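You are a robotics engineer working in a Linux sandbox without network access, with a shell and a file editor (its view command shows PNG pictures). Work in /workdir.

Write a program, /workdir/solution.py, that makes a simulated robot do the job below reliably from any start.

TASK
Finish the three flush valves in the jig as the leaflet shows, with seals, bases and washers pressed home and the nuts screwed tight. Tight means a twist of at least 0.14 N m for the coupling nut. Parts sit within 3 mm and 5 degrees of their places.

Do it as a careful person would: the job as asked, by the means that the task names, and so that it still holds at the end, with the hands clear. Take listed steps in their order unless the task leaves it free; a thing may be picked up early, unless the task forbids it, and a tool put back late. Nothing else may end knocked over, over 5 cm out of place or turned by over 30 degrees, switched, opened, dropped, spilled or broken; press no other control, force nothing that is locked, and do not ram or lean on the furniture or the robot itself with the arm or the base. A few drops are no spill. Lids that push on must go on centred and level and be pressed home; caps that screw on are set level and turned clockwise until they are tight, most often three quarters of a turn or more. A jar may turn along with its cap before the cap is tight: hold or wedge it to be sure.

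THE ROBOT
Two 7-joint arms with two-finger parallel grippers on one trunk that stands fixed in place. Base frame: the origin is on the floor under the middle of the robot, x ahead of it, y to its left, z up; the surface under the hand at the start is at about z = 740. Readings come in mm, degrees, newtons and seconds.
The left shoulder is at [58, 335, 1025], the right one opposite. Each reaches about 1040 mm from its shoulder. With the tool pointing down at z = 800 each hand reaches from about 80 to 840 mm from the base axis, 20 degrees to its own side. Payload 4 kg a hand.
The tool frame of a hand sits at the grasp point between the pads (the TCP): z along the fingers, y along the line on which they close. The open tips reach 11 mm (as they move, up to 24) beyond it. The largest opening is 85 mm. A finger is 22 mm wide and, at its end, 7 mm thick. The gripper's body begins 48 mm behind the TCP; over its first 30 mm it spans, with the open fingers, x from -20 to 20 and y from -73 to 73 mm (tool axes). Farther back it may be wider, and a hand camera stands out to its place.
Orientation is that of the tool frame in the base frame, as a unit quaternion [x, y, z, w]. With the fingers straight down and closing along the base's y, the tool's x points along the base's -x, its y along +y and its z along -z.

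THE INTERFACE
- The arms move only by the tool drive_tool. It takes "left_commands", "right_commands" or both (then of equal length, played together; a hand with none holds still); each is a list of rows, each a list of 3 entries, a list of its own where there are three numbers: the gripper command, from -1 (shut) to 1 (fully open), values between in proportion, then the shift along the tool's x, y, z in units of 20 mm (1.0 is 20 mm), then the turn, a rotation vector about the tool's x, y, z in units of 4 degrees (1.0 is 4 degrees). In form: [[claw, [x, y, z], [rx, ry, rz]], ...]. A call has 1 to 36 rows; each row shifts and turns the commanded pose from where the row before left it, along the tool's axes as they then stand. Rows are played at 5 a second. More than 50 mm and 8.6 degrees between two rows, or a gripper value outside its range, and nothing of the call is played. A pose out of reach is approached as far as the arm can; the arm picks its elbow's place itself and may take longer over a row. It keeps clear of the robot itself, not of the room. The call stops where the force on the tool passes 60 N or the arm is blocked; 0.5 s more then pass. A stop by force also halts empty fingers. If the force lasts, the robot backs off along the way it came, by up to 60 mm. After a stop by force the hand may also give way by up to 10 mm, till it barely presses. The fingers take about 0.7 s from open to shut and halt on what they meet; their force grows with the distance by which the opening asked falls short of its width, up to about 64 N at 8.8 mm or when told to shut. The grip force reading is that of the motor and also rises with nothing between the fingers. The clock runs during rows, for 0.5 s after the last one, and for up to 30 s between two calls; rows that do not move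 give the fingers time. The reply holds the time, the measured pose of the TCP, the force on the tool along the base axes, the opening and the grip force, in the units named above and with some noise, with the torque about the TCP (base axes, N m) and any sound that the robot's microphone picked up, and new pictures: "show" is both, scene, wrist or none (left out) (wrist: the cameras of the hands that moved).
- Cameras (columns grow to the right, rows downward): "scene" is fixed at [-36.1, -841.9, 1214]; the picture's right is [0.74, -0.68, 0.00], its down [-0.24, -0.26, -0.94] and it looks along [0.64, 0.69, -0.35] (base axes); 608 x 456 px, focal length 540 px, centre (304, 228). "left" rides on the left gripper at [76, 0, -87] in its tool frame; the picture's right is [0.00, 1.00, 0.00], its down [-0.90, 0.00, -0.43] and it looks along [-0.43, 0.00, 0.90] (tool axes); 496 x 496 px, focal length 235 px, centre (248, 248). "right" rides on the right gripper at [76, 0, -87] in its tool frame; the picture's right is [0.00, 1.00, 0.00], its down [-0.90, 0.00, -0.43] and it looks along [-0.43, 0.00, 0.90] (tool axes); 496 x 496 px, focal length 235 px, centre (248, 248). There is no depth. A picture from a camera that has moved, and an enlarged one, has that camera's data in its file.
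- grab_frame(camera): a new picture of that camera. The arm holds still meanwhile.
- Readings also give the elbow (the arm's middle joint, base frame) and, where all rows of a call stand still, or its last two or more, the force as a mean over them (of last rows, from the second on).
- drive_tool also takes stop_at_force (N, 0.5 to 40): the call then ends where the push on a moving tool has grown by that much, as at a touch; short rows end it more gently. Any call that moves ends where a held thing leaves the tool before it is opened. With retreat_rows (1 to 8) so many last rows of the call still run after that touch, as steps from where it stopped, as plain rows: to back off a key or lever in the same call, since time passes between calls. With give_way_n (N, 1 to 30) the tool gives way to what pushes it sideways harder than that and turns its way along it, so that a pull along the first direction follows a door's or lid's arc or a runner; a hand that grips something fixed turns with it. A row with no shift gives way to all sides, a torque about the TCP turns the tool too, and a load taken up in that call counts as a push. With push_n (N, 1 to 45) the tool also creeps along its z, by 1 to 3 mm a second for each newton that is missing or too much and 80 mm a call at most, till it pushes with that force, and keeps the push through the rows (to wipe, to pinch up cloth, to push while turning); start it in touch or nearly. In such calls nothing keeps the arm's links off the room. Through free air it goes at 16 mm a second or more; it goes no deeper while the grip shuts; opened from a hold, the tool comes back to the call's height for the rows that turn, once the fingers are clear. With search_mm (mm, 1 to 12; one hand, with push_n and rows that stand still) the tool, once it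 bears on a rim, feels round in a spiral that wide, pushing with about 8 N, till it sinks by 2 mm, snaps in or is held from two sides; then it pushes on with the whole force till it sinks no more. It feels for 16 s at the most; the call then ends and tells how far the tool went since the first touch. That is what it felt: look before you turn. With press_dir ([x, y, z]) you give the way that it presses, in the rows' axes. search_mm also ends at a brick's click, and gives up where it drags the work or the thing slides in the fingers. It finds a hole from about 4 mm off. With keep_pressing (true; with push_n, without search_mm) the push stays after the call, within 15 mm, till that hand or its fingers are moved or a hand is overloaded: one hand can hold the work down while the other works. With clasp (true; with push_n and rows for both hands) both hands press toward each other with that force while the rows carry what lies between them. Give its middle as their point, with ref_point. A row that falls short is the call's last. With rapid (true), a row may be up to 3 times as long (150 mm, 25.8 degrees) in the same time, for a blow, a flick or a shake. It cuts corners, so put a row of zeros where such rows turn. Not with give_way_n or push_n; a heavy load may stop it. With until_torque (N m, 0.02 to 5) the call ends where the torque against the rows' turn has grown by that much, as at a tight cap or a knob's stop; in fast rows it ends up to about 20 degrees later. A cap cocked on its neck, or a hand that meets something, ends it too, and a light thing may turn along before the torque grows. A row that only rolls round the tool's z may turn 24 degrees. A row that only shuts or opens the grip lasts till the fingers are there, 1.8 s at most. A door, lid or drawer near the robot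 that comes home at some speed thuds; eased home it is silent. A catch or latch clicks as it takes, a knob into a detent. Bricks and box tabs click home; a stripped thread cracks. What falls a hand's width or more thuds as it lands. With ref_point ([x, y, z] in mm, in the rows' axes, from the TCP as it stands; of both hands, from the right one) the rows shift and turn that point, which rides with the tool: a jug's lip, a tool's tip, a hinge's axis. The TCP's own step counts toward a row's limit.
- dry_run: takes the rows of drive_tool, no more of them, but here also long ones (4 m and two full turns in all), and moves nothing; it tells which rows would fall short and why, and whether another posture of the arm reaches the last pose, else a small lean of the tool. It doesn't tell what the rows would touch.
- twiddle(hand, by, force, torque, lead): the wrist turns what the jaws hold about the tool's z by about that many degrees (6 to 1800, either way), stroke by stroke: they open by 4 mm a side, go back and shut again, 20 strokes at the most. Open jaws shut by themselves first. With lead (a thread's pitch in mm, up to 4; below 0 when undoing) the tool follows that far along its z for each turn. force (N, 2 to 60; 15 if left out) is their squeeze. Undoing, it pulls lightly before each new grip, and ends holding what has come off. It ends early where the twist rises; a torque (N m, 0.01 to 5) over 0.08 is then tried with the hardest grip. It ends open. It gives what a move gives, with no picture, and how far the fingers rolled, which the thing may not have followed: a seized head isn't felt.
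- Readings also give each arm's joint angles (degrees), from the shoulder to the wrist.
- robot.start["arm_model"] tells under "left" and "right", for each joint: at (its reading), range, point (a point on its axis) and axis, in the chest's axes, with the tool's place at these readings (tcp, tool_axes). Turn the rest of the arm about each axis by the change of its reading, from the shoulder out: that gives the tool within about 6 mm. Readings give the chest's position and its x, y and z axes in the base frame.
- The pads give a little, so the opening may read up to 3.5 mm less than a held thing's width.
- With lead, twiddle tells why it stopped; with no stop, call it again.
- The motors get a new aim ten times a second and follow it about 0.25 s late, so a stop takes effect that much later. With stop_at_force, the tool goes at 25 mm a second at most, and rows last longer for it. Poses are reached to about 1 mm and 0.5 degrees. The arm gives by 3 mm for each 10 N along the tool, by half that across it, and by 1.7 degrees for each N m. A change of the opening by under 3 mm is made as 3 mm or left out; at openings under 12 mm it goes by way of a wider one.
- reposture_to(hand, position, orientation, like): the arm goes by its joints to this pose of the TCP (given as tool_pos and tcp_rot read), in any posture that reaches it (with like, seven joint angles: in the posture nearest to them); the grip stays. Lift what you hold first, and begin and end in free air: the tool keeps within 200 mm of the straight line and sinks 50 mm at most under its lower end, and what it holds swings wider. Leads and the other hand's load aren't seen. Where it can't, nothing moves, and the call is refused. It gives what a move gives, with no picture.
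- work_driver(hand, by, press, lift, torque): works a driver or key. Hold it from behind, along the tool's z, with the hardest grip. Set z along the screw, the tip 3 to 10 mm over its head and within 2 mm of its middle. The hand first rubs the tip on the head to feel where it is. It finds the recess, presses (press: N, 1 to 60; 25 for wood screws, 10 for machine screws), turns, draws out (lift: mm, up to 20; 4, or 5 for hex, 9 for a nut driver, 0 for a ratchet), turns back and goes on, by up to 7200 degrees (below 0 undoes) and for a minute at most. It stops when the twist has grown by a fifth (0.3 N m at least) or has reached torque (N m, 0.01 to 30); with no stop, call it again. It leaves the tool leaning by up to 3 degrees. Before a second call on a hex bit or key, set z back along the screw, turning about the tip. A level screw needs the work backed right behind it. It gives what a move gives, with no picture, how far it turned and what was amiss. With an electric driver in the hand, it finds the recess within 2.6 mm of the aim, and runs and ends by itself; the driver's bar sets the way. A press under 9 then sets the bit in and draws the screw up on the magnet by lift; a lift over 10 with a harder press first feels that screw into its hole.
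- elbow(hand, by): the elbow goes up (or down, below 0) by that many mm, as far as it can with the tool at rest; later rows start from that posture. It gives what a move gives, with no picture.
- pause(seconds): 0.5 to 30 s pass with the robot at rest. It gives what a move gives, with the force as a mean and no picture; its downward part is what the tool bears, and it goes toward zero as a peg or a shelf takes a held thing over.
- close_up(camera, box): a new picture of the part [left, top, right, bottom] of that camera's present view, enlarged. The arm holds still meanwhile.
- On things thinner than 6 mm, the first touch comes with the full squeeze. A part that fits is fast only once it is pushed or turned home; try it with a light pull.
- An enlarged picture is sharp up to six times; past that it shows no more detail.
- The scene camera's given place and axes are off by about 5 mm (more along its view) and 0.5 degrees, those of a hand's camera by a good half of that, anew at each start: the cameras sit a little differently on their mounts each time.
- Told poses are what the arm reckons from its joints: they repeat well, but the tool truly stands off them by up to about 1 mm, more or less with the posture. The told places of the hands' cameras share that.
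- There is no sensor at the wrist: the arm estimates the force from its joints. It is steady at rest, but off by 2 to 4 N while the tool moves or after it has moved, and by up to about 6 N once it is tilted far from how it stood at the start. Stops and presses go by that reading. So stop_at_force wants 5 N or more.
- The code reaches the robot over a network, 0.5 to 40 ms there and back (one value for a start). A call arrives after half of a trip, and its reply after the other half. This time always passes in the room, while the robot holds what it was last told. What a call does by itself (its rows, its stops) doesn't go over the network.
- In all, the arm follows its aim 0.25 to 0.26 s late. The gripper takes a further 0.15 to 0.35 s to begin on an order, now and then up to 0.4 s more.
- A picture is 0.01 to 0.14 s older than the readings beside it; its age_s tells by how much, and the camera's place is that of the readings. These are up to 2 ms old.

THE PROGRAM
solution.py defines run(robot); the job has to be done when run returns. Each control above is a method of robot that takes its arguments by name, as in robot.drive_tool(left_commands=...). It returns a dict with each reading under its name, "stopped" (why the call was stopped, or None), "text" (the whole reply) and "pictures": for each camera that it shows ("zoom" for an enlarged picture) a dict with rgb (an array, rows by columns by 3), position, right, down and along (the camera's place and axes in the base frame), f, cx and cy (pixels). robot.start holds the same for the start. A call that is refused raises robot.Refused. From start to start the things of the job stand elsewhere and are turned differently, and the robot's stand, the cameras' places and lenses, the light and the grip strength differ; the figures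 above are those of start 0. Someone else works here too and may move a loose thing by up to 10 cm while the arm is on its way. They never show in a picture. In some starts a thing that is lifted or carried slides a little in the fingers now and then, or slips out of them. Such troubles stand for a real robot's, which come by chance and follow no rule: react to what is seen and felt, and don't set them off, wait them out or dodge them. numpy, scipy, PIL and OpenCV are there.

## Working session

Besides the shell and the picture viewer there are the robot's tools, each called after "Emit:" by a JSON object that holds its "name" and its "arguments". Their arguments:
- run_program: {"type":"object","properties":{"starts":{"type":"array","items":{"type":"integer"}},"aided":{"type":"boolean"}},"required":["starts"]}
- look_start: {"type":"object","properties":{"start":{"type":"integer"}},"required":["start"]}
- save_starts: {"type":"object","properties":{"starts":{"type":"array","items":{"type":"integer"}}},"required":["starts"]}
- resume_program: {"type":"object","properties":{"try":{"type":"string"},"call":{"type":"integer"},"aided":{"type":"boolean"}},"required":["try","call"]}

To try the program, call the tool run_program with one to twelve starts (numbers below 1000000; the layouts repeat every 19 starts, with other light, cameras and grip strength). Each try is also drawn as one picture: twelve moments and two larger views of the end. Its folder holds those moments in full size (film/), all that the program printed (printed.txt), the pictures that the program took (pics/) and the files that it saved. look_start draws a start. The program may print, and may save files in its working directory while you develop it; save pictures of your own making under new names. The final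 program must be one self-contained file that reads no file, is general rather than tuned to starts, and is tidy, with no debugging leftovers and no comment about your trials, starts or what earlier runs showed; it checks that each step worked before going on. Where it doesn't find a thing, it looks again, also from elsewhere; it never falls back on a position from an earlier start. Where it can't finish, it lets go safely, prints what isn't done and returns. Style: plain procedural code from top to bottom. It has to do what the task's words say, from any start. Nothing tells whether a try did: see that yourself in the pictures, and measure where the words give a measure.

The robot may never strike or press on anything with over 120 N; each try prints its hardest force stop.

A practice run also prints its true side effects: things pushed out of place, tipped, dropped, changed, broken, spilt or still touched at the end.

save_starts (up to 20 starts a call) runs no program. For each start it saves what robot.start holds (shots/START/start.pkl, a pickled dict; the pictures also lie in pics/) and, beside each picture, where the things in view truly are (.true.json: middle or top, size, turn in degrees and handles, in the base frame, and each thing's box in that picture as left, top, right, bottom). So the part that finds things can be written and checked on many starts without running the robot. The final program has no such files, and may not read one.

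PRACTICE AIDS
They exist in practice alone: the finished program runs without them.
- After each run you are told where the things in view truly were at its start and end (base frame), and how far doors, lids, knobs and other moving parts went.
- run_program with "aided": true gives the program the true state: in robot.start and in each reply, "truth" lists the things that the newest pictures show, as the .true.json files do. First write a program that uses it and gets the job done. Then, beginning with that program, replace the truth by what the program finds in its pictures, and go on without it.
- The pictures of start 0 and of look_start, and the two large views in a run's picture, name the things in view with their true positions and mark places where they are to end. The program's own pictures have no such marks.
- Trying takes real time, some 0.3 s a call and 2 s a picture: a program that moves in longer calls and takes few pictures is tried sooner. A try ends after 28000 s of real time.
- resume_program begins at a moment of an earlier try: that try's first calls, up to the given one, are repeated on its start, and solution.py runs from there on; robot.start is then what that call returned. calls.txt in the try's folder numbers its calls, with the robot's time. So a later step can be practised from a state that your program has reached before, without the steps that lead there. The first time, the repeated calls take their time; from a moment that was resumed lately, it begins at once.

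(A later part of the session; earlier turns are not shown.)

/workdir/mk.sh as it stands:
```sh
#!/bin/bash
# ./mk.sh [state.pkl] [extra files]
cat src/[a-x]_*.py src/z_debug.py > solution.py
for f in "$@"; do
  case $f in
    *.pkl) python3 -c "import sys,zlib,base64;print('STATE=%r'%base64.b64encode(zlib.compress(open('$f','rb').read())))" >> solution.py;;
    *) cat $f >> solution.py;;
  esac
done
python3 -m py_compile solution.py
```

```bash
cd /workdir; sed -n 1,420p src/f_steps.py
```

```text
# ---------------------------------------------------------------- picking up and putting back

def holding(hand):
    """Whether the fingers still stand as wide as their load. The soft washer leaves more doubt."""
    held = job.held[hand]
    return bool(held) and not held.lost and abs(width(hand) - held.spec.size) < (7 if held.kind == "washer" else 4.5)


def check_hold(hand):
    if not holding(hand):
        raise Trouble(f"the {job.held[hand].kind} is no longer in the {hand} hand")


def held_place(hand):
    """The held part's kind, centre and axis in the room."""
    held, (pos, rot) = job.held[hand], pose(hand)
    return held.kind, pos + rot @ held.centre, rot @ held.axis


def put_pose(hand, rot, centre, axis):
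    """The pose near the given tool axes that puts the held part at a centre and along an axis."""
    held = job.held[hand]
    rot = swing(rot @ held.axis, axis) @ rot
    return centre - rot @ held.centre, rot


def measure_hold(hand, covers=()):
    """Looks how the part sits in the fingers, first as if it had not turned in them and then ever wider.

    Returns how far it is from where it was thought to be."""
    check_hold(hand)
    held, (pos, rot) = job.held[hand], pose(hand)
    kind, centre, axis = held_place(hand)
    spec = PART[kind]
    view = zoom(hand, centre + spec.at * axis, spec.frame + 4)
    shape, heights = ("hanging valve", (0, 100)) if kind == "valve" else (kind, (-1000, 1000))
    squash = max(1 - width(hand) / 63.8, 0) if kind == "washer" else 0
    best = centre, axis, 0.0
    for slack, lean, tip in (((7, 1, 10), 0.3 if kind == "washer" else 2, 0), ((9, 1, 12), 2, 12), ((14, 1, 30), 3, 26)):
        if best[2] < spec.sure + (0.25 if tip < 20 else 0.05):
            fit = fit_part(view, shape, centre, axis, slack, lean, covers, heights, rot, tip, squash)
            best = fit if fit[2] > best[2] + 0.06 else best
    if best[2] < spec.sure:
        held.lost = kind == "washer" and width(hand) < 61
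        raise Trouble(f"the {kind} cannot be made out in the {hand} hand")
    held.centre, held.axis = rot.T @ (best[0] - pos), rot.T @ best[1]
    return np.linalg.norm(best[0] - centre)


def has_fallen(part):
    return part.kind in FALLEN and angle(part.axis, UP) > 45


def spec_of(part):
    """The part's figures for the way in which it lies."""
    if not has_fallen(part):
        return PART[part.kind]
    way = min(FALLEN[part.kind], key=lambda way: abs(way["tip"] - angle(part.axis, UP)))
    return SimpleNamespace(**{**vars(PART[part.kind]), **way})


def grasp_pose(part, rot):
    spec = spec_of(part)
    return part.centre + spec.at * part.axis - rot @ spec.pads, rot


def lies_flat(part):
    """Whether a thin part has come off its place on the board and lies on something else."""
    spec = PART[part.kind]
    return spec.thin and (part.centre[2] < TABLE + spec.laid - 3.5 or angle(part.axis, UP) > 6)


def pick_pose(part, rot):
    """The pose in which to take a loose part. Where it lies flat, the finger tips only just pass its underside."""
    pos, _ = grasp_pose(part, rot)
    corner = pos + rot @ [-11, 0, tip_reach(PART[part.kind].size)]
    depth = 0.8 + min(0.2 * angle(part.axis, UP), 4)
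    return pos + lies_flat(part) * (part.centre[2] - depth - corner[2]) * UP, rot


def plan_setting_down(hand, part, rot):
    """Where a fallen part, taken with these tool axes, is best set down: (merit, the part as it then lies, tool axes).

    It is stood upright if the hand can turn so far, or else laid on its side so that the next grip can stand it up."""
    spec, side, inside = spec_of(part), FALLEN[part.kind][0], rot.T @ part.axis
    others = [one.centre for one in job.loose if one is not part]
    spots = [spot for spot, _ in job.picks if spot[2] < TABLE + 2 and all(np.linalg.norm(spot - one) > 95 for one in others)]
    plans, groups = [], []
    for tip, laid in ((0, 0), (side["tip"], side["laid"]), (-side["tip"], side["laid"])):
        lean = wrap(np.degrees(np.arctan2(inside[0], -inside[2])) - tip)
        for spot, heading in [(spot, heading) for spot in spots[-6:] for heading in range(-160, 200, 20) if abs(lean) < 75]:
            down = aim(heading, lean)
            axis = down @ inside
            goal = SimpleNamespace(kind=part.kind, centre=spot + laid * UP - spec.at / 2 * axis * [1, 1, 0], axis=axis)
            pos = goal.centre + spec.at * axis - down @ spec.pads
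            plans.append((-30 * bool(tip) - 0.15 * abs(lean), goal, down))
            groups.append([(pos, down), (pos + 110 * UP, down), grasp_pose(goal, aim(bearing(-axis), 60) if tip else aim(20, 28))])
    merits = rate_all(hand, groups, hand_balls(spec.open), ("table", part.name)) if groups else []
    return max([(merit + plan[0], *plan[1:]) for merit, plan in zip(merits, plans)], key=lambda plan: plan[0], default=(-200,))


def plan_tumble(hand, part):
    """The best tool axes for taking a fallen part, and their merit. Notes in the part where it is to be set down."""
    spec, plans = spec_of(part), [(-200, np.eye(3), None)]
    for lean in range(-60, 80, 10):
        for heading in (bearing(part.axis), bearing(-part.axis))[:1 + (spec.tip < 180)]:
            rolls = np.arange(-35, 36, 7) if spec.tip < 180 else np.arange(-160, 200, 20)
            poses = [grasp_pose(part, turn(part.axis, roll) @ aim(heading, lean)) for roll in rolls]
            groups = [[(pos + up * UP, rot) for up in (0, 40, 80, 120)] for pos, rot in poses]
            merits = rate_all(hand, groups, hand_balls(spec.open), [part.name], 6) - 0.15 * abs(lean) - 0.2 * abs(rolls) * (spec.tip < 180)
            if merits.max() > -90:
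                rot = poses[merits.argmax()][1]
                merit, *goal = plan_setting_down(hand, part, rot)
                plans += [(merits.max() + merit, rot, goal)] * bool(merit > -100)
    merit, rot, part.goal = max(plans, key=lambda plan: plan[0])
    return max(merit - 30, -89) if part.goal else merit, rot


def plan_grasp(hand, part, leans):
    """The best tool axes for taking a part, and their merit. leans maps each lean to its own merit."""
    if has_fallen(part):
        return plan_tumble(hand, part)
    headings = {bearing(part.axis): 0} if part.kind == "valve" else {h: -0.03 * abs(wrap(h - 20)) for h in range(-170, 190, 10)}
    if lies_flat(part):
        leans = {lean: merit - 0.6 * lean for lean, merit in leans.items()}
        headings = {h: merit - 200 * abs(level(h + 90) @ part.axis) for h, merit in headings.items()}
    elif part.kind == "washer":
        headings = {wrap(bearing(job.rails[:, 0]) + side + off): -0.2 * abs(off) for side in (0, 180) for off in (0, -8, 8, -16, 16)}
    for centre, tried in job.picks:
        if np.linalg.norm(centre - part.centre) < 20:
            headings = {h: merit - 5 * max(1 - abs(wrap(h - tried)) / 30, 0) for h, merit in headings.items()}
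    options = [(heading, lean) for heading in headings for lean in leans]
    poses = [pick_pose(part, aim(*option)) for option in options]
    balls = hand_balls(PART[part.kind].open)
    merits = rate_all(hand, [[(pos + up * UP, rot) for up in (0, 40, 80, 120)] for pos, rot in poses], balls, ("table", part.name))
    merits += [headings[heading] + leans[lean] for heading, lean in options]
    return merits.max(), poses[merits.argmax()][1]


def choose_part(hand, kind, leans, near):
    """The loose part of a kind that is best to take, and the tool axes for it."""
    for look in range(3):
        plans = [(*plan_grasp(hand, part, leans), part) for part in job.loose if part.kind == kind]
        plans = [plan for plan in plans if plan[0] > -90]
        if plans:
            _, rot, part = max(plans, key=lambda plan: plan[0] - 0.15 * np.linalg.norm(plan[2].centre - near))
            return part, rot
        if look < 2:
            take_stock(survey())
    raise Trouble(f"no {kind} can be found within reach")


def look_closely(hand, part):
    """Measures a loose part from just above it. Returns by how much it is turned from what was thought."""
    spec = spec_of(part)
    rest()
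    view = zoom(hand, part.centre + spec.at / 2 * part.axis, spec.frame + 8)
    guesses = [(part.centre, part.axis)]
    if part.kind == "nut" and "nut" in job.dropped:
        guesses.append((part.centre + np.max(PROFILE["nut"], 0)[1] * part.axis, -part.axis))
    fits = [(*fit_part(view, part.kind, *guess, (7, 7, 1), 2 if spec.tip % 180 else 0.2), guess[1]) for guess in guesses]
    centre, axis, share, thought = max(fits, key=lambda fit: fit[2])
    spin = turn(UP, wrap(bearing(axis) - bearing(thought))) if spec.tip % 180 else np.eye(3)
    axis = spin @ thought
    if share < 0.85 and (spec.thin or part.kind in job.dropped):
        guess = (np.r_[part.centre[:2], TABLE + 10], UP) if spec.thin else (centre, axis)
        fit = fit_part(view, part.kind, *guess, (9, 9, 12), 4)
        centre, axis, share = fit if fit[2] > share + 0.08 else (centre, axis, share)
    if share < spec.sure:
        raise Trouble(f"the {part.kind} is not where it was seen")
    part.centre, part.axis = np.r_[centre[:2], TABLE] if spec.thin and centre[2] < TABLE + 3 else centre, axis
    return spin


def look_and_aim(hand, kind, leans, near):
    """Finds a part, and looks at it afresh from above and from close by. Returns it and the tool axes for taking it."""
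    part, rot = choose_part(hand, kind, leans, near)
    heading, lean = (20, 25) if has_fallen(part) else (bearing(np.cross(UP, rot[:, 1])), np.degrees(np.arcsin(rot[2, 0])))
    middle = part.centre - 30 * part.axis * (kind == "valve")
    travel(hand, *viewpoint(hand, middle, (330, 280, 380), around(heading, 60, 20), around(lean + 5, 20, 10), [part.name]))
    rest()
    take_stock([snap(hand)], part.centre)
    part, rot = choose_part(hand, kind, leans, part.centre)
    hover = (80 if kind == "valve" else 45) * UP
    travel(hand, pick_pose(part, rot)[0] + hover, rot, spec_of(part).open)
    thought = part.axis
    rot = look_closely(hand, part) @ rot
    if lies_flat(part) or angle(part.axis, thought) > 10:
        merit, rot = plan_grasp(hand, part, leans)
        if merit < -90:
            raise Trouble(f"the {kind} cannot be taken as it lies")
        travel(hand, pick_pose(part, rot)[0] + hover, rot)
        rot = look_closely(hand, part) @ rot
    settle(hand, pick_pose(part, rot)[0] + 0.7 * hover, rot)
    return part, rot


def pick_up(hand, part, rot):
    """Takes the part under the open hand and lifts it."""
    spec, pos = spec_of(part), pick_pose(part, rot)[0]
    job.picks.append((part.centre, bearing(np.cross(UP, rot[:, 1]))))
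    if not slide(hand, pos, rot, 5, stop_at_force=9):
        settle(hand, pos, rot)
    elif np.linalg.norm(pose(hand)[0] - pos) > 3:
        shift(hand, 60 * UP)
        raise Trouble(f"the fingers met something on their way to the {part.kind}")
    grip(hand, spec.shut)
    pos, rot = pose(hand)
    job.held[hand] = SimpleNamespace(kind=part.kind, spec=spec, centre=rot.T @ (part.centre - pos), axis=rot.T @ part.axis,
                                     origin=part, rot=rot, fallen=has_fallen(part), lost=False, failures=0)
    job.loose = [one for one in job.loose if one is not part]
    note_solids()
    check_hold(hand)
    slide(hand, pos + 16 * UP, step=6)
    slide(hand, pos + 110 * UP, step=15 if part.kind == "washer" else 25)
    check_hold(hand)


def fetch(hand, kind, leans, near):
    """Finds a part and picks it up. One that has fallen over is stood up first."""
    for _ in range(5):
        pick_up(hand, *look_and_aim(hand, kind, leans, near))
        held = job.held[hand]
        if not held.fallen:
            return
        held.origin, held.rot = held.origin.goal
        put_back(hand)
    raise Trouble(f"the {kind} cannot be stood up")


def put_back(hand):
    """Sets the held part down where it was taken, or a washer on the nearest free rails."""
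    held = job.held[hand]
    part, rot = held.origin, held.rot
    if held.kind == "washer":
        free = [spot for spot in job.spots if all(np.linalg.norm(spot - one.centre) > 60 for one in job.loose)]
        part.centre, part.axis = min(free, key=lambda spot: np.linalg.norm(spot - part.centre)), UP
        rot = plan_grasp(hand, part, {25: 0})[1]
    pos, rot = put_pose(hand, rot, part.centre, part.axis)
    travel(hand, pos + 110 * UP, rot)
    settle(hand, pos + 25 * UP, rot)
    slide(hand, pos, rot, 4, stop_at_force=6)
    let_go(hand)
    job.loose.append(part)
    note_solids()
    shift(hand, 90 * UP)


def let_go(hand):
    grip(hand, job.held[hand].spec.open)
    job.held[hand] = None


# ---------------------------------------------------------------- the valves

def face_loop(hand, stack):
    """Brings a camera to the front of the valve's loop."""
    loop = stack.cup[hand] + 25 * UP + 25 * level(job.front)
    headings = around(job.front + 180, 30, 7.5)
    travel(hand, *viewpoint(hand, loop, (230, 270, 190), headings, (55, 50, 45, 60, 40), ["jig", "cups", stack.name]))
    rest()


def measure_loop(hand, stack, toward):
    """By how many degrees the valve's loop is turned away from the jig's front."""
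    foot = stack.centre - 145 * stack.axis
    view = zoom(hand, foot + 15 * level(job.front + toward), 62)
    frame = np.column_stack([view.axes[:, 0], np.cross(UP, view.axes[:, 0]), UP])
    centre, axis, _ = fit_part(view, "valve", stack.centre, stack.axis, (4, 0.5, 1), 0.1, heights=(-160, -105), frame=frame)
    out, merit = fit_loop(view, centre, axis, level(job.front + toward), 45)
    if merit < 0.2:
        raise Trouble(f"the loop of the {stack.name} cannot be made out")
    return wrap(bearing(out) - job.front)


def seat_valve(stack):
    """Takes a valve with the left hand and lowers it into its cup, the loop through the slot."""
    hand, cup = "left", stack.cup["left"]
    if not job.held[hand]:
        fetch(hand, "valve", {-11.5: 0, -8: -3}, cup)
    upright = [put_pose(hand, aim(job.front + side, 75), cup, UP) for side in (80, 85, 90)]
    merits = rate_all(hand, [[(pos + z * UP, rot) for z in (VALVE_HEIGHT, 365)] for pos, rot in upright], hand_balls(85), gap=8)
    pos, rot = upright[np.argmax(merits - [0, 1, 2])]
    travel(hand, pos + 375 * UP, rot)
    rest(1)
    measure_hold(hand)
    settle(hand, *put_pose(hand, rot, cup + 360 * UP, UP))
    pos, rot = put_pose(hand, rot, cup + (CUP_FOOT + 182) * UP, UP)
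    if not slide(hand, pos, rot, 6, stop_at_force=10):
        # Should the stem rest beside the hole in the cup's floor, a stir lets it drop through.
        drive(hand, [(pos + 3.5 * level(way), rot) for way in range(0, 400, 36)] + [(pos, rot)])
        for _ in range(2):
            if held_place(hand)[1][2] > TABLE + VALVE_HEIGHT + 8:
                slide(hand, *put_pose(hand, rot, cup + (VALVE_HEIGHT - 14) * UP, UP), 6, stop_at_force=10)
    if holding(hand) and held_place(hand)[1][2] > TABLE + VALVE_HEIGHT + 35:
        shift(hand, (TABLE + 375 - held_place(hand)[1][2]) * UP)
        raise Trouble("the valve does not go down into its cup")
    grip(hand, PART["valve"].open)
    home = cup + VALVE_HEIGHT * UP
    centre, _, share = fit_part(zoom(hand, home + 40 * UP, 75), "valve", home, UP, (4, 4, 4), 1.5, heights=(0, 100))
    if share < PART["valve"].sure or np.linalg.norm(centre - home) > 5:
        grip(hand, PART["valve"].shut)
        shift(hand, (TABLE + 375 - held_place(hand)[1][2]) * UP, 10)
        raise Trouble(f"the {stack.name} is not seated in its cup")
    job.held[hand] = None
    stack.parts.append("valve")
    note_solids()


def turn_valve(stack):
    """Turns the valve, which stands between the open left fingers, till its loop points to the front."""
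    hand, cup = "left", stack.cup["left"]
    face_loop("right", stack)
    off = measure_loop("right", stack, 20)
    for _ in range(4):
        if abs(off) < 2:
            return
        sweep = np.clip(off, -35, 35)
        revolve(hand, cup, UP, wrap(job.front + 90 + max(sweep, 0) - attitude(hand)[0]))
        grip(hand, 64)
        revolve(hand, cup, UP, -sweep)
        grip(hand, 85)
        off = measure_loop("right", stack, off - sweep)
    raise Trouble(f"the loop of the {stack.name} does not turn to the front")


def fit_valve(stack):
    if "valve" not in stack.parts:
        seat_valve(stack)
    turn_valve(stack)
    shift("left", -60 * pose("left")[1][:, 2] + 15 * UP)


# ---------------------------------------------------------------- seals, bases, washers and nuts

def cup_leans(stack, kind):
    """The merit of each lean of the right hand for work on this valve."""
    spec, leans = PART[kind], {}
    point = stack.cup["right"] + (VALVE_HEIGHT + spec.home + spec.at) * UP
    for lean in (25, 30, 35, 40, 20, 15, 10):
        poses = [(point + (60 if kind != "nut" else 10) * UP - aim(h, lean) @ spec.pads, aim(h, lean)) for h in range(-30, 110, 10)]
        merits = np.sort([min(posture("right", *p)[0] - 20, 0) for p in poses])[-8 if kind == "nut" else -3]
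        if merits > -14:
            leans[lean] = merits - 0.4 * abs(lean - 25)
    return leans


def measure_stack(stack, view, covers=(), hidden=()):
    """Updates how the valve stands from the picture of its top part. Parts named in hidden do not count as being on it."""
    parts = [one for one in stack.parts if one not in hidden]
    kind = "base" if "base" in parts else "valve"
    low, top = (25, 83) if kind == "base" else (40, 59)
    for slack, height in ((8, 55), (4, 55), (2, top)):
        above = [placed(stack, one) for one in parts[parts.index(kind) + 1:]]
        centre, axis, share = fit_part(view, *placed(stack, kind), (slack, slack, 1), 0.7, [*covers, *above], (low, 100))
        if share < 0.35 or (height == top and share < PART[kind].sure):
            raise Trouble(f"the top of the {stack.name} cannot be made out")
        note_top(stack, centre + height * axis, PART[kind].home + height)


def note_top(stack, point, height):
    """Updates how the valve stands from a point on its axis, so high over its middle."""
    stack.axis = unit(point - stack.cup["right"] - SEAT_HEIGHT * UP)
    stack.centre = point - height * stack.axis
    note_solids()


def line_up(stack, kind, headings):
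    """Measures the held part and the valve with one camera, and brings the part over the valve. Returns the tool axes."""
    hand, above = "right", {"seal": 28, "base": 50, "washer": 72, "nut": 36}[kind]
    back = 70 if kind == "base" else 60

    def stations(heading):
        _, centre, axis = placed(stack, kind)
        lean = angle(job.held[hand].axis, [0, 0, -1])
        pos, rot = put_pose(hand, aim(heading, lean), centre, axis)
        return (pos + above * axis - back * level(heading), rot), (pos + above * axis, rot), (pos, rot)

    groups = [stations(heading) for heading in headings]
    merits = rate_all(hand, groups, outline_balls(hand), [stack.name]) - 0.05 * abs(np.array(headings) - headings[0])
    if merits.max() < -90:
        raise Trouble(f"the {kind} cannot be brought to the {stack.name} as it is held")
    heading = headings[merits.argmax()]
    travel(hand, *stations(heading)[0])
    rest()
    measure_hold(hand)
    # A washer held by the very tips tilts on the thread; tips that reach far past a seal catch in the valve's rim.
    beyond = [-11, 0, tip_reach(width(hand))] - job.held[hand].centre
    if kind == "washer" and beyond[2] < -1 or kind == "seal" and beyond @ job.held[hand].axis < -14.5:
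        put_back(hand)
        raise Trouble(f"the {kind} had slid too far in the fingers")
    top = stack.centre + (115 if "base" in stack.parts else 65) * stack.axis
    measure_stack(stack, zoom(hand, top, 52), [held_place(hand)])
    glide(hand, *stations(heading)[1])
    return stations(heading)[2][1]


def lower(stack, kind, rot, start, touch):
    """Lowers the held part from start until it bears no higher than touch over its home. Returns the force when free."""
    hand = "right"
    _, centre, axis = placed(stack, kind)
    settle(hand, *put_pose(hand, rot, centre + start * axis, axis))
    rest()
    check_hold(hand)
    free, heights, job.sounds = force(hand)[2], [1000], ""
    while len(heights) < 3 or heights[-2] - heights[-1] > 2:
        slide(hand, *put_pose(hand, rot, centre - 6 * axis, axis), 3, stop_at_force=7)
        heights.append((held_place(hand)[1] - centre) @ axis)
        if heights[-1] <= touch or not holding(hand):
            return free
    slide(hand, *put_pose(hand, rot, centre + (start + 10) * axis, axis), 8)
    raise Trouble(f"the {kind} does not go onto the {stack.name}")


def press(hand, axis, free, most):
    """Pushes down harder and harder until something snaps in, then takes the load off. Returns whether it snapped."""
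    snapped = heard("snap")
    for newtons in (15, 21, 27, 33, 39, 45):
```

```bash
cd /workdir; sed -n 421,820p src/f_steps.py
```

```text
        if not snapped and newtons <= most:
            job.aim[hand] = pose(hand)
            drive(hand, [job.aim[hand]] * 6, push_n=newtons, press_dir=(-job.aim[hand][1].T @ axis).tolist())
            snapped = heard("snap")
    for _ in range(5):
        job.aim[hand], excess = pose(hand), force(hand)[2] - free
        if excess > 2.5:
            shift(hand, axis * excess / 2)
    return snapped


def press_with_tips(stack, kind, above):
    """Presses a part that lies loose on the valve, so far above its place, home with the two finger tips."""
    hand = "right"
    opening, height = {"seal": (24, 3), "base": (34, 83), "washer": (50, 6), "nut": (42, 20)}[kind]
    _, centre, axis = placed(stack, kind)
    rot = pose(hand)[1]
    there = centre + height * axis - rot @ [-10, 0, tip_reach(opening)]
    glide(hand, there + (above + 18) * axis, rot, 10)
    grip(hand, opening)
    settle(hand, there + (above + 9) * axis, rot)
    free = force(hand)[2]
    slide(hand, there - 7 * axis, rot, 3, stop_at_force=8)
    snapped = press(hand, axis, free, 45)
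    shift(hand, 6 * axis)
    grip(hand, PART[kind].open)
    return snapped


def look_at_top(stack, kind):
    """Looks down on the valve's top part. Returns how high it lies over its home, or None where it is not to be seen."""
    hand, spec = "right", PART[kind]
    _, home, axis = placed(stack, kind)
    station = home + (spec.at + (75 if kind == "washer" else 45)) * axis - stack.rot @ spec.pads
    if np.linalg.norm((pose(hand)[0] - station)[:2]) < 25:
        glide(hand, station, stack.rot)
    else:
        travel(hand, station, stack.rot, spec.open)
    rest()
    view = zoom(hand, home + spec.at * axis, spec.frame + 5)
    covers = [placed(stack, "base")] if kind == "washer" else [placed(stack, "valve")] if kind == "seal" else []
    centre, _, share = fit_part(view, kind, home, axis, (4, 4, 4), 1.5, covers)
    if share < spec.sure + 0.2:
        measure_stack(stack, view, hidden=[kind])
        _, home, axis = placed(stack, kind)
        span, frame = 24 if kind == "washer" else 6, np.column_stack([np.cross(stack.rot[:, 1], axis), stack.rot[:, 1], axis])
        centre, _, share = fit_part(view, kind, home + (span - 2) * axis, axis, (3, 3, span), 5, covers, frame=frame, tip=28)
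    above = (centre - home) @ axis
    return above if share > spec.sure and np.linalg.norm(centre - home - above * axis) < 6 else None


def set_on(stack, kind):
    """Fetches a seal, base or washer and sets it on the valve. Seal and base are pressed while they are held."""
    hand = "right"
    if not job.held[hand]:
        fetch(hand, kind, cup_leans(stack, kind), stack.centre)
    stack.rot = line_up(stack, kind, around(25, 60, 10))
    stack.offered = kind
    start, touch, most = {"seal": (9, 5, 33), "base": (22, 5, 45), "washer": (52, 14, 0)}[kind]
    free = lower(stack, kind, stack.rot, start, touch)
    # A seal that misses its post stops no higher than one that meets it, so only a look tells whether it has slid.
    if kind == "seal" and holding(hand) and "snap" not in job.sounds and measure_hold(hand) > 3:
        shift(hand, 25 * UP, 8)
        raise Trouble("the seal has slid in the fingers")
    stack.snapped = press(hand, stack.axis, free, most * holding(hand))
    let_go(hand)


def fit_push(stack, kind):
    """Puts a seal, base or washer on the valve and sees to it that it is pressed home."""
    if kind not in stack.parts:
        stack.snapped = False
        if job.held["right"] or stack.offered != kind:
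            set_on(stack, kind)
        stack.parts.append(kind)
        note_solids()
    above = look_at_top(stack, kind)
    if above is None and not stack.snapped:
        stack.parts.remove(kind)
        stack.offered = None
        raise Trouble(f"the {kind} is not on the {stack.name}")
    if heard("pop") or not stack.snapped or (above or 0) > 4:
        stack.snapped = press_with_tips(stack, kind, max(above or 0, 0))
        if not stack.snapped or (look_at_top(stack, kind) or 0) > 4:
            raise Trouble(f"the {kind} did not snap home on the {stack.name}")


def hold_body(stack):
    """Takes the left valve round its body, from the free side."""
    hand = "left"
    pos = stack.centre + stack.cup[hand] - stack.cup["right"] + 22 * stack.axis
    rots = [swing(UP, stack.axis) @ aim(job.front + side, lean) for lean in (85, 80, 90) for side in (90, 80, 100)]
    groups = [[(pos - back * rot[:, 2], rot) for back in (95, 45, 0)] for rot in rots]
    merits = rate_all(hand, groups, hand_balls(85), [stack.name], 8) - 0.1 * np.arange(len(groups))
    if merits.max() < -90:
        raise Trouble(f"the {stack.name} is out of the left hand's reach")
    away, near, at = groups[merits.argmax()]
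    travel(hand, *away, 85)
    glide(hand, *near, 15)
    job.hold = 85, [near, away]
    slide(hand, *at, 6, stop_at_force=9)
    if abs(grip(hand, PART["valve"].shut) - PART["valve"].size) > 3:
        raise Trouble(f"the fingers missed the {stack.name}")
    return 0


def hold_loop(stack):
    """Takes the valve's loop between the left fingers. Returns by how much that turns the loop."""
    hand = "left"
    foot = stack.cup[hand] + 25 * UP + (stack.axis * [1, 1, 0]) * (25 - SEAT_HEIGHT)
    options = [(off, lean) for off in (0, 8, 16, 24, 32) for lean in (57, 53, 61, 49)]
    groups = []
    for off, lean in options:
        rot, out = aim(job.front + 180 + off, lean), level(job.front + off)
        pos = foot + 26 * out - rot[:, 2] * tip_reach(4)
        groups.append([(pos + 25 * out - 45 * rot[:, 2], rot), (pos + 25 * out, rot), (pos, rot)])
    merits = rate_all(hand, groups, hand_balls(50), [stack.name], 4) - [0.6 * off + 0.3 * abs(lean - 57) for off, lean in options]
    if merits.max() < -90:
        raise Trouble(f"the loop of the {stack.name} is out of reach")
    (off, _), (away, near, at) = options[merits.argmax()], groups[merits.argmax()]
    travel(hand, *away, 45 + off / 2)
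    glide(hand, *near, 12)
    job.hold = 45, [near, away]
    slide(hand, *at, 6, stop_at_force=9)
    if not 2.5 < grip(hand, 0) < 8:
        raise Trouble(f"the fingers missed the loop of the {stack.name}")
    # Fingers that turn the loop push the valve's foot away; this draws it back.
    shift(hand, LOOP[1][0] * (1 - np.cos(np.radians(off))) * level(job.front + off), 4)
    return off


def release_valve():
    if job.hold:
        grip("left", job.hold[0])
        for pos, rot in job.hold[1]:
            slide("left", pos, rot, 12)
        job.hold = None


def twist(hand, centre):
    """The torque on the hand about the vertical through a point, in N m."""
    return job.now[hand + "_torque"][2] + np.cross((pose(hand)[0] - centre) / 1000, force(hand))[2]


def lean_to(stack):
    """The right hand's lean from the valve's axis."""
    return angle(pose("right")[1][:, 2], -stack.axis)


def nut_pose(stack, heading, lean, height=0.0):
    """The pose in which the right hand grips the valve's nut, when that is so high over its home."""
    _, centre, axis = placed(stack, "nut")
    return grasp_pose(SimpleNamespace(kind="nut", centre=centre + height * axis, axis=axis), swing(UP, axis) @ aim(heading, lean))


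def stroke(stack, heading, lean, height, sink=0.0, step=8, **options):
    """Turns the right hand about the nut to a heading. It ends at the given height or, with sink, that much lower than it is."""
    start = attitude("right")[0]
    offset = job.aim["right"][0] - nut_pose(stack, start, lean, height)[0]
    count = max(1, int(np.ceil(abs(heading - start) / step)))
    poses = []
    for t in np.arange(1, count + 1) / count:
        pos, rot = nut_pose(stack, start + t * (heading - start), lean, height - sink)
        poses.append((pos + offset * [1 - t, 1 - t, 1 if sink else 1 - t], rot))
    return drive("right", poses, **options)


def stroke_headings(stack, lean):
    """The widest run of headings through which the right hand can turn the nut: (first, last)."""
    headings = np.arange(-60, 130, 5)
    merits = rate("right", [nut_pose(stack, heading, lean, 5) for heading in headings], hand_balls(68), [stack.name], 8)
    runs = [(5 * (j - i) + 4 * merits[i:j + 1].min() - 0.05 * abs(headings[i] + headings[j] - 50), headings[j], headings[i])
            for i in range(len(headings)) for j in range(i + 4, min(i + 21, len(headings)))]
    return max(runs)[1:]


def screw_nut(stack, lean, height):
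    """Turns the gripped nut clockwise, stroke by stroke, until it is tight twice running.

    The hand bears down on the nut and grips it lightly until it bites, since a pull or a wrench would draw the base out of its catch."""
    hand, size = "right", PART["nut"].size
    first, last = stroke_headings(stack, lean)
    turned, firm = 0.0, 0
    while turned < 1700:
        start, centre = attitude(hand)[0], placed(stack, "nut")[1]
        end = start - 25 if firm else min(last, start - 5)
        if stroke(stack, end, lean, height, sink=3.5, step=6, until_torque=0.7):
            revolve(hand, centre, stack.axis, -4, step=2)
        swept, loaded = max(start - attitude(hand)[0], 5), twist(hand, centre)
        grip(hand, 68)
        turned, height = turned + swept, max(height - NUT_PITCH * swept / 360, 0)
        firm = firm + 1 if loaded - twist(hand, centre) > 0.19 and height < 1.5 else 0
        note("stroke", turned, loaded - twist(hand, centre), height, pose(hand)[0], width("left"))
        if heard("pop"):
            stack.snapped = False
            raise Trouble(f"the base has come loose on the {stack.name}")
        if firm == 2:
            stack.snapped = True
            return
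        stroke(stack, min(first, last + 40) if firm else first, lean, height)
        if abs(grip(hand, size - 4 if height and not firm else 0) - size) > 3:
            raise Trouble(f"the nut on the {stack.name} is not between the fingers")
    raise Trouble(f"the nut on the {stack.name} does not get tight")


def look_at_nut(stack):
    """Measures the nut on the valve with the right camera. Returns how high it sits over its home."""
    spec = PART["nut"]
    _, home, axis = placed(stack, "nut")
    rest()
    view = zoom("right", home + 15 * axis, spec.frame + 4)
    fits = [fit_part(view, "nut", home + 2 * axis, axis, (aside, aside, 4), 0.3) for aside in (4, 12)]
    centre, _, share = max(fits, key=lambda fit: fit[2])
    stack.unseen = stack.unseen + 1 if share < spec.sure else 0
    if stack.unseen:
        raise Trouble(f"the nut is not seen on the {stack.name}")
    height = (centre - home) @ axis
    note_top(stack, centre, spec.home + height)
    return height


def reach_nut(stack):
    """Brings the open right hand round the nut on the valve, unless it is there. Returns its lean and the nut's height.

    A base that has come loose is pressed home again by way of the nut."""
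    hand, lean = "right", lean_to(stack)
    there = np.linalg.norm(pose(hand)[0] - nut_pose(stack, *attitude(hand))[0]) < 12
    if not there:
        leans = cup_leans(stack, "nut")
        lean = max(leans, key=leans.get)
        travel(hand, *nut_pose(stack, sum(stroke_headings(stack, lean)) / 2, lean, 50), PART["nut"].open)
    height = look_at_nut(stack)
    if heard("pop") or not stack.snapped:
        shift(hand, 35 * there * UP, 10)
        stack.snapped, there = press_with_tips(stack, "nut", height), False
        height = look_at_nut(stack)
    if not there:
        glide(hand, *nut_pose(stack, attitude(hand)[0], lean, np.clip(height, 0, NUT_TRAVEL)), 8)
    return lean, height


def straighten(stack):
    """Turns and shifts the finished valve by its nut until it stands upright with its loop to the front."""
    hand, spec = "right", PART["nut"]
    face_loop("left", stack)
    for tries in range(5):
        lean, height = reach_nut(stack)
        if abs(height) > 3.5 or not stack.snapped:
            raise Trouble(f"the nut is not seen screwed down on the {stack.name}")
        off = stack.turned = measure_loop("left", stack, stack.turned)
        centre = placed(stack, "nut")[1]
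        miss = (stack.cup[hand] - centre) * [1, 1, 0]
        note("straighten", miss, off)
        if np.linalg.norm(miss) < 1.4 + 0.3 * tries and abs(off) < 2 + 0.4 * tries:
            shift(hand, 60 * UP)
            return
        heading = (sum(stroke_headings(stack, lean)) + off) / 2
        stroke(stack, heading, lean, 0)
        settle(hand, *nut_pose(stack, heading, lean))
        grip(hand, spec.size - 3)
        note_top(stack, centre + miss, spec.home)
        stroke(stack, heading - off, lean, 0, step=4)
        settle(hand, *nut_pose(stack, heading - off, lean))
        grip(hand, spec.open)
        stack.turned = 0
    raise Trouble(f"the {stack.name} does not stand straight")


def fit_nut(stack):
    """Fetches a nut and screws it on while the left hand keeps the valve from turning."""
    hand = "right"
    if stack.unseen > 1:
        stack.parts.remove("nut")
        stack.unseen = 0
    if "nut" not in stack.parts and not job.held[hand]:
        park("left")
        fetch(hand, "nut", cup_leans(stack, "nut"), job.stacks[1].cup[hand] + 100 * level(job.front))
    park(hand)
    stack.turned = hold_body(stack) if stack is job.stacks[-1] else hold_loop(stack)
    if "nut" not in stack.parts:
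        lower(stack, "nut", line_up(stack, "nut", around(45, 60, 10)), 16, 8.5)
        lean, height = lean_to(stack), NUT_TRAVEL
        job.held[hand] = None
        stack.parts.append("nut")
        note_solids()
    else:
        lean, height = reach_nut(stack)
        grip(hand, PART["nut"].size - 4)
    screw_nut(stack, lean, np.clip(height, 0, NUT_TRAVEL))
    grip(hand, PART["nut"].open)
    release_valve()


# ---------------------------------------------------------------- the job

def recover():
    """Frees both hands after a step went wrong and looks for what they lost. A part that keeps failing is put back, to be taken afresh."""
    lost = False
    for hand in HANDS[::-1]:
        job.aim[hand], held = pose(hand), job.held[hand]
        if hand == "left":
            release_valve()
        if held and not holding(hand):
            lost = True
            job.dropped.add(held.kind)
            let_go(hand)
            shift(hand, 40 * UP)
        elif held:
            held.failures += 1
            if held.fallen or held.failures % 3 == 0:
                put_back(hand)
        elif width(hand) > job.opening[hand] + 1.5:
            grip(hand, min(width(hand) + 20, 85))
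    if lost:
        take_stock(survey())


def prepare(robot):
    """Reads the arms and the cameras. Returns the views that the hands have at the start."""
    job.robot, job.now, job.sounds = robot, robot.start, ""
    job.arm, job.aim = {hand: read_arm(hand) for hand in HANDS}, {hand: pose(hand) for hand in HANDS}
    job.opening, job.held = {hand: width(hand) for hand in HANDS}, {hand: None for hand in HANDS}
    job.mount, job.table_colour, job.loose, job.picks, job.hold = {}, {}, [], [], None
    job.surveys, job.failed, job.dropped = 0, False, set()
    job.stacks = [SimpleNamespace(name=f"{side} valve", parts=[], offered=None, unseen=0) for side in ("right", "middle", "left")]
    job.solids = {"unknown": [box(TABLE * UP, np.eye(3), (200, -800, 0), (1200, 800, 160)),
                              box(TABLE * UP, np.eye(3), (720, -800, 0), (1200, 800, 280))]}
    views = []
    for hand in HANDS:
        if not calibrate(hand, robot.start["pictures"][hand]):
            calibrate(hand, robot.grab_frame(camera=hand)["pictures"][hand])
        views.append(view_of(hand, robot.start["pictures"][hand]))
        job.table_colour[hand] = table_colour(views[-1])
    return views


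def explore(views):
    """Finds the table, the jig, the leaflet and all the parts."""
    views += survey()
    find_table(views)
    find_jig(views)
    find_leaflet(views)
    take_stock(views)
    find_rails()
    if len(job.loose) < 15 and job.tries < 2:
        raise Trouble("not all the parts are in sight")


def measure_cups(hand):
    """Lets a hand see the cups from close by, for each arm reckons places a little differently."""
    park(other(hand))
    middle, heading = job.stacks[1].cup[hand], 20 if hand == "right" else -20
    travel(hand, *viewpoint(hand, middle + CUP_TOP * UP, (190, 230), around(heading, 30, 15), (25, 35), ["jig", "cups"]))
    rest()
    cups, _ = fit_jig([snap(hand)], middle, turn(UP, job.front + 180), 0.6)
    for stack, cup in zip(job.stacks, cups):
        stack.cup[hand] = cup


def withdraw():
    """Puts down what the hands hold and takes them clear of the work."""
    for hand in HANDS[::-1]:
        if job.held[hand]:
            put_back(hand)
        park(hand)


def attempt(step, *arguments):
    """Tries a step until it works. Returns whether it did."""
    for job.tries in range(8):
        try:
            if job.tries or job.failed:
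                recover()
            step(*arguments)
            return True
        except (Trouble, ValueError, job.robot.Refused) as why:
            print(f"Trouble: {why}")
    job.failed = True
    return False


def run(robot):
    views = prepare(robot)
    steps = [("finding the jig and the parts", explore, views)]
    steps += [(f"measuring the cups with the {hand} hand", measure_cups, hand) for hand in HANDS[::-1]]
    steps += [(f"setting the {stack.name} in its cup", fit_valve, stack) for stack in job.stacks]
    steps += [("taking the left hand aside", park, "left")]
    for kind in ("seal", "base", "washer"):
        steps += [(f"pressing the {kind} onto the {stack.name}", fit_push, stack, kind) for stack in job.stacks[::-1]]
    for stack in job.stacks:
        steps += [(f"screwing the nut onto the {stack.name}", fit_nut, stack), (f"setting the {stack.name} straight", straighten, stack)]
    while steps and attempt(*steps[0][1:]):
        del steps[0]
    if not attempt(withdraw):
        steps.append(("taking the hands clear",))
    print("Not done: " + "; ".join(step[0] for step in steps) + "." if steps else "All three valves are finished.")
```

```bash
cd /workdir; ./mk.sh; tail -3 solution.py
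```

```text
    except Exception as x:
        DBG.out.write(_tb.format_exc());print('CRASH',repr(x)[:150],_tb.extract_tb(x.__traceback__)[-1][2])
    print('steps done',len(DBG.done),'real %.0f s'%(_tm.time()-DBG.t0));DBG.out.close()
```

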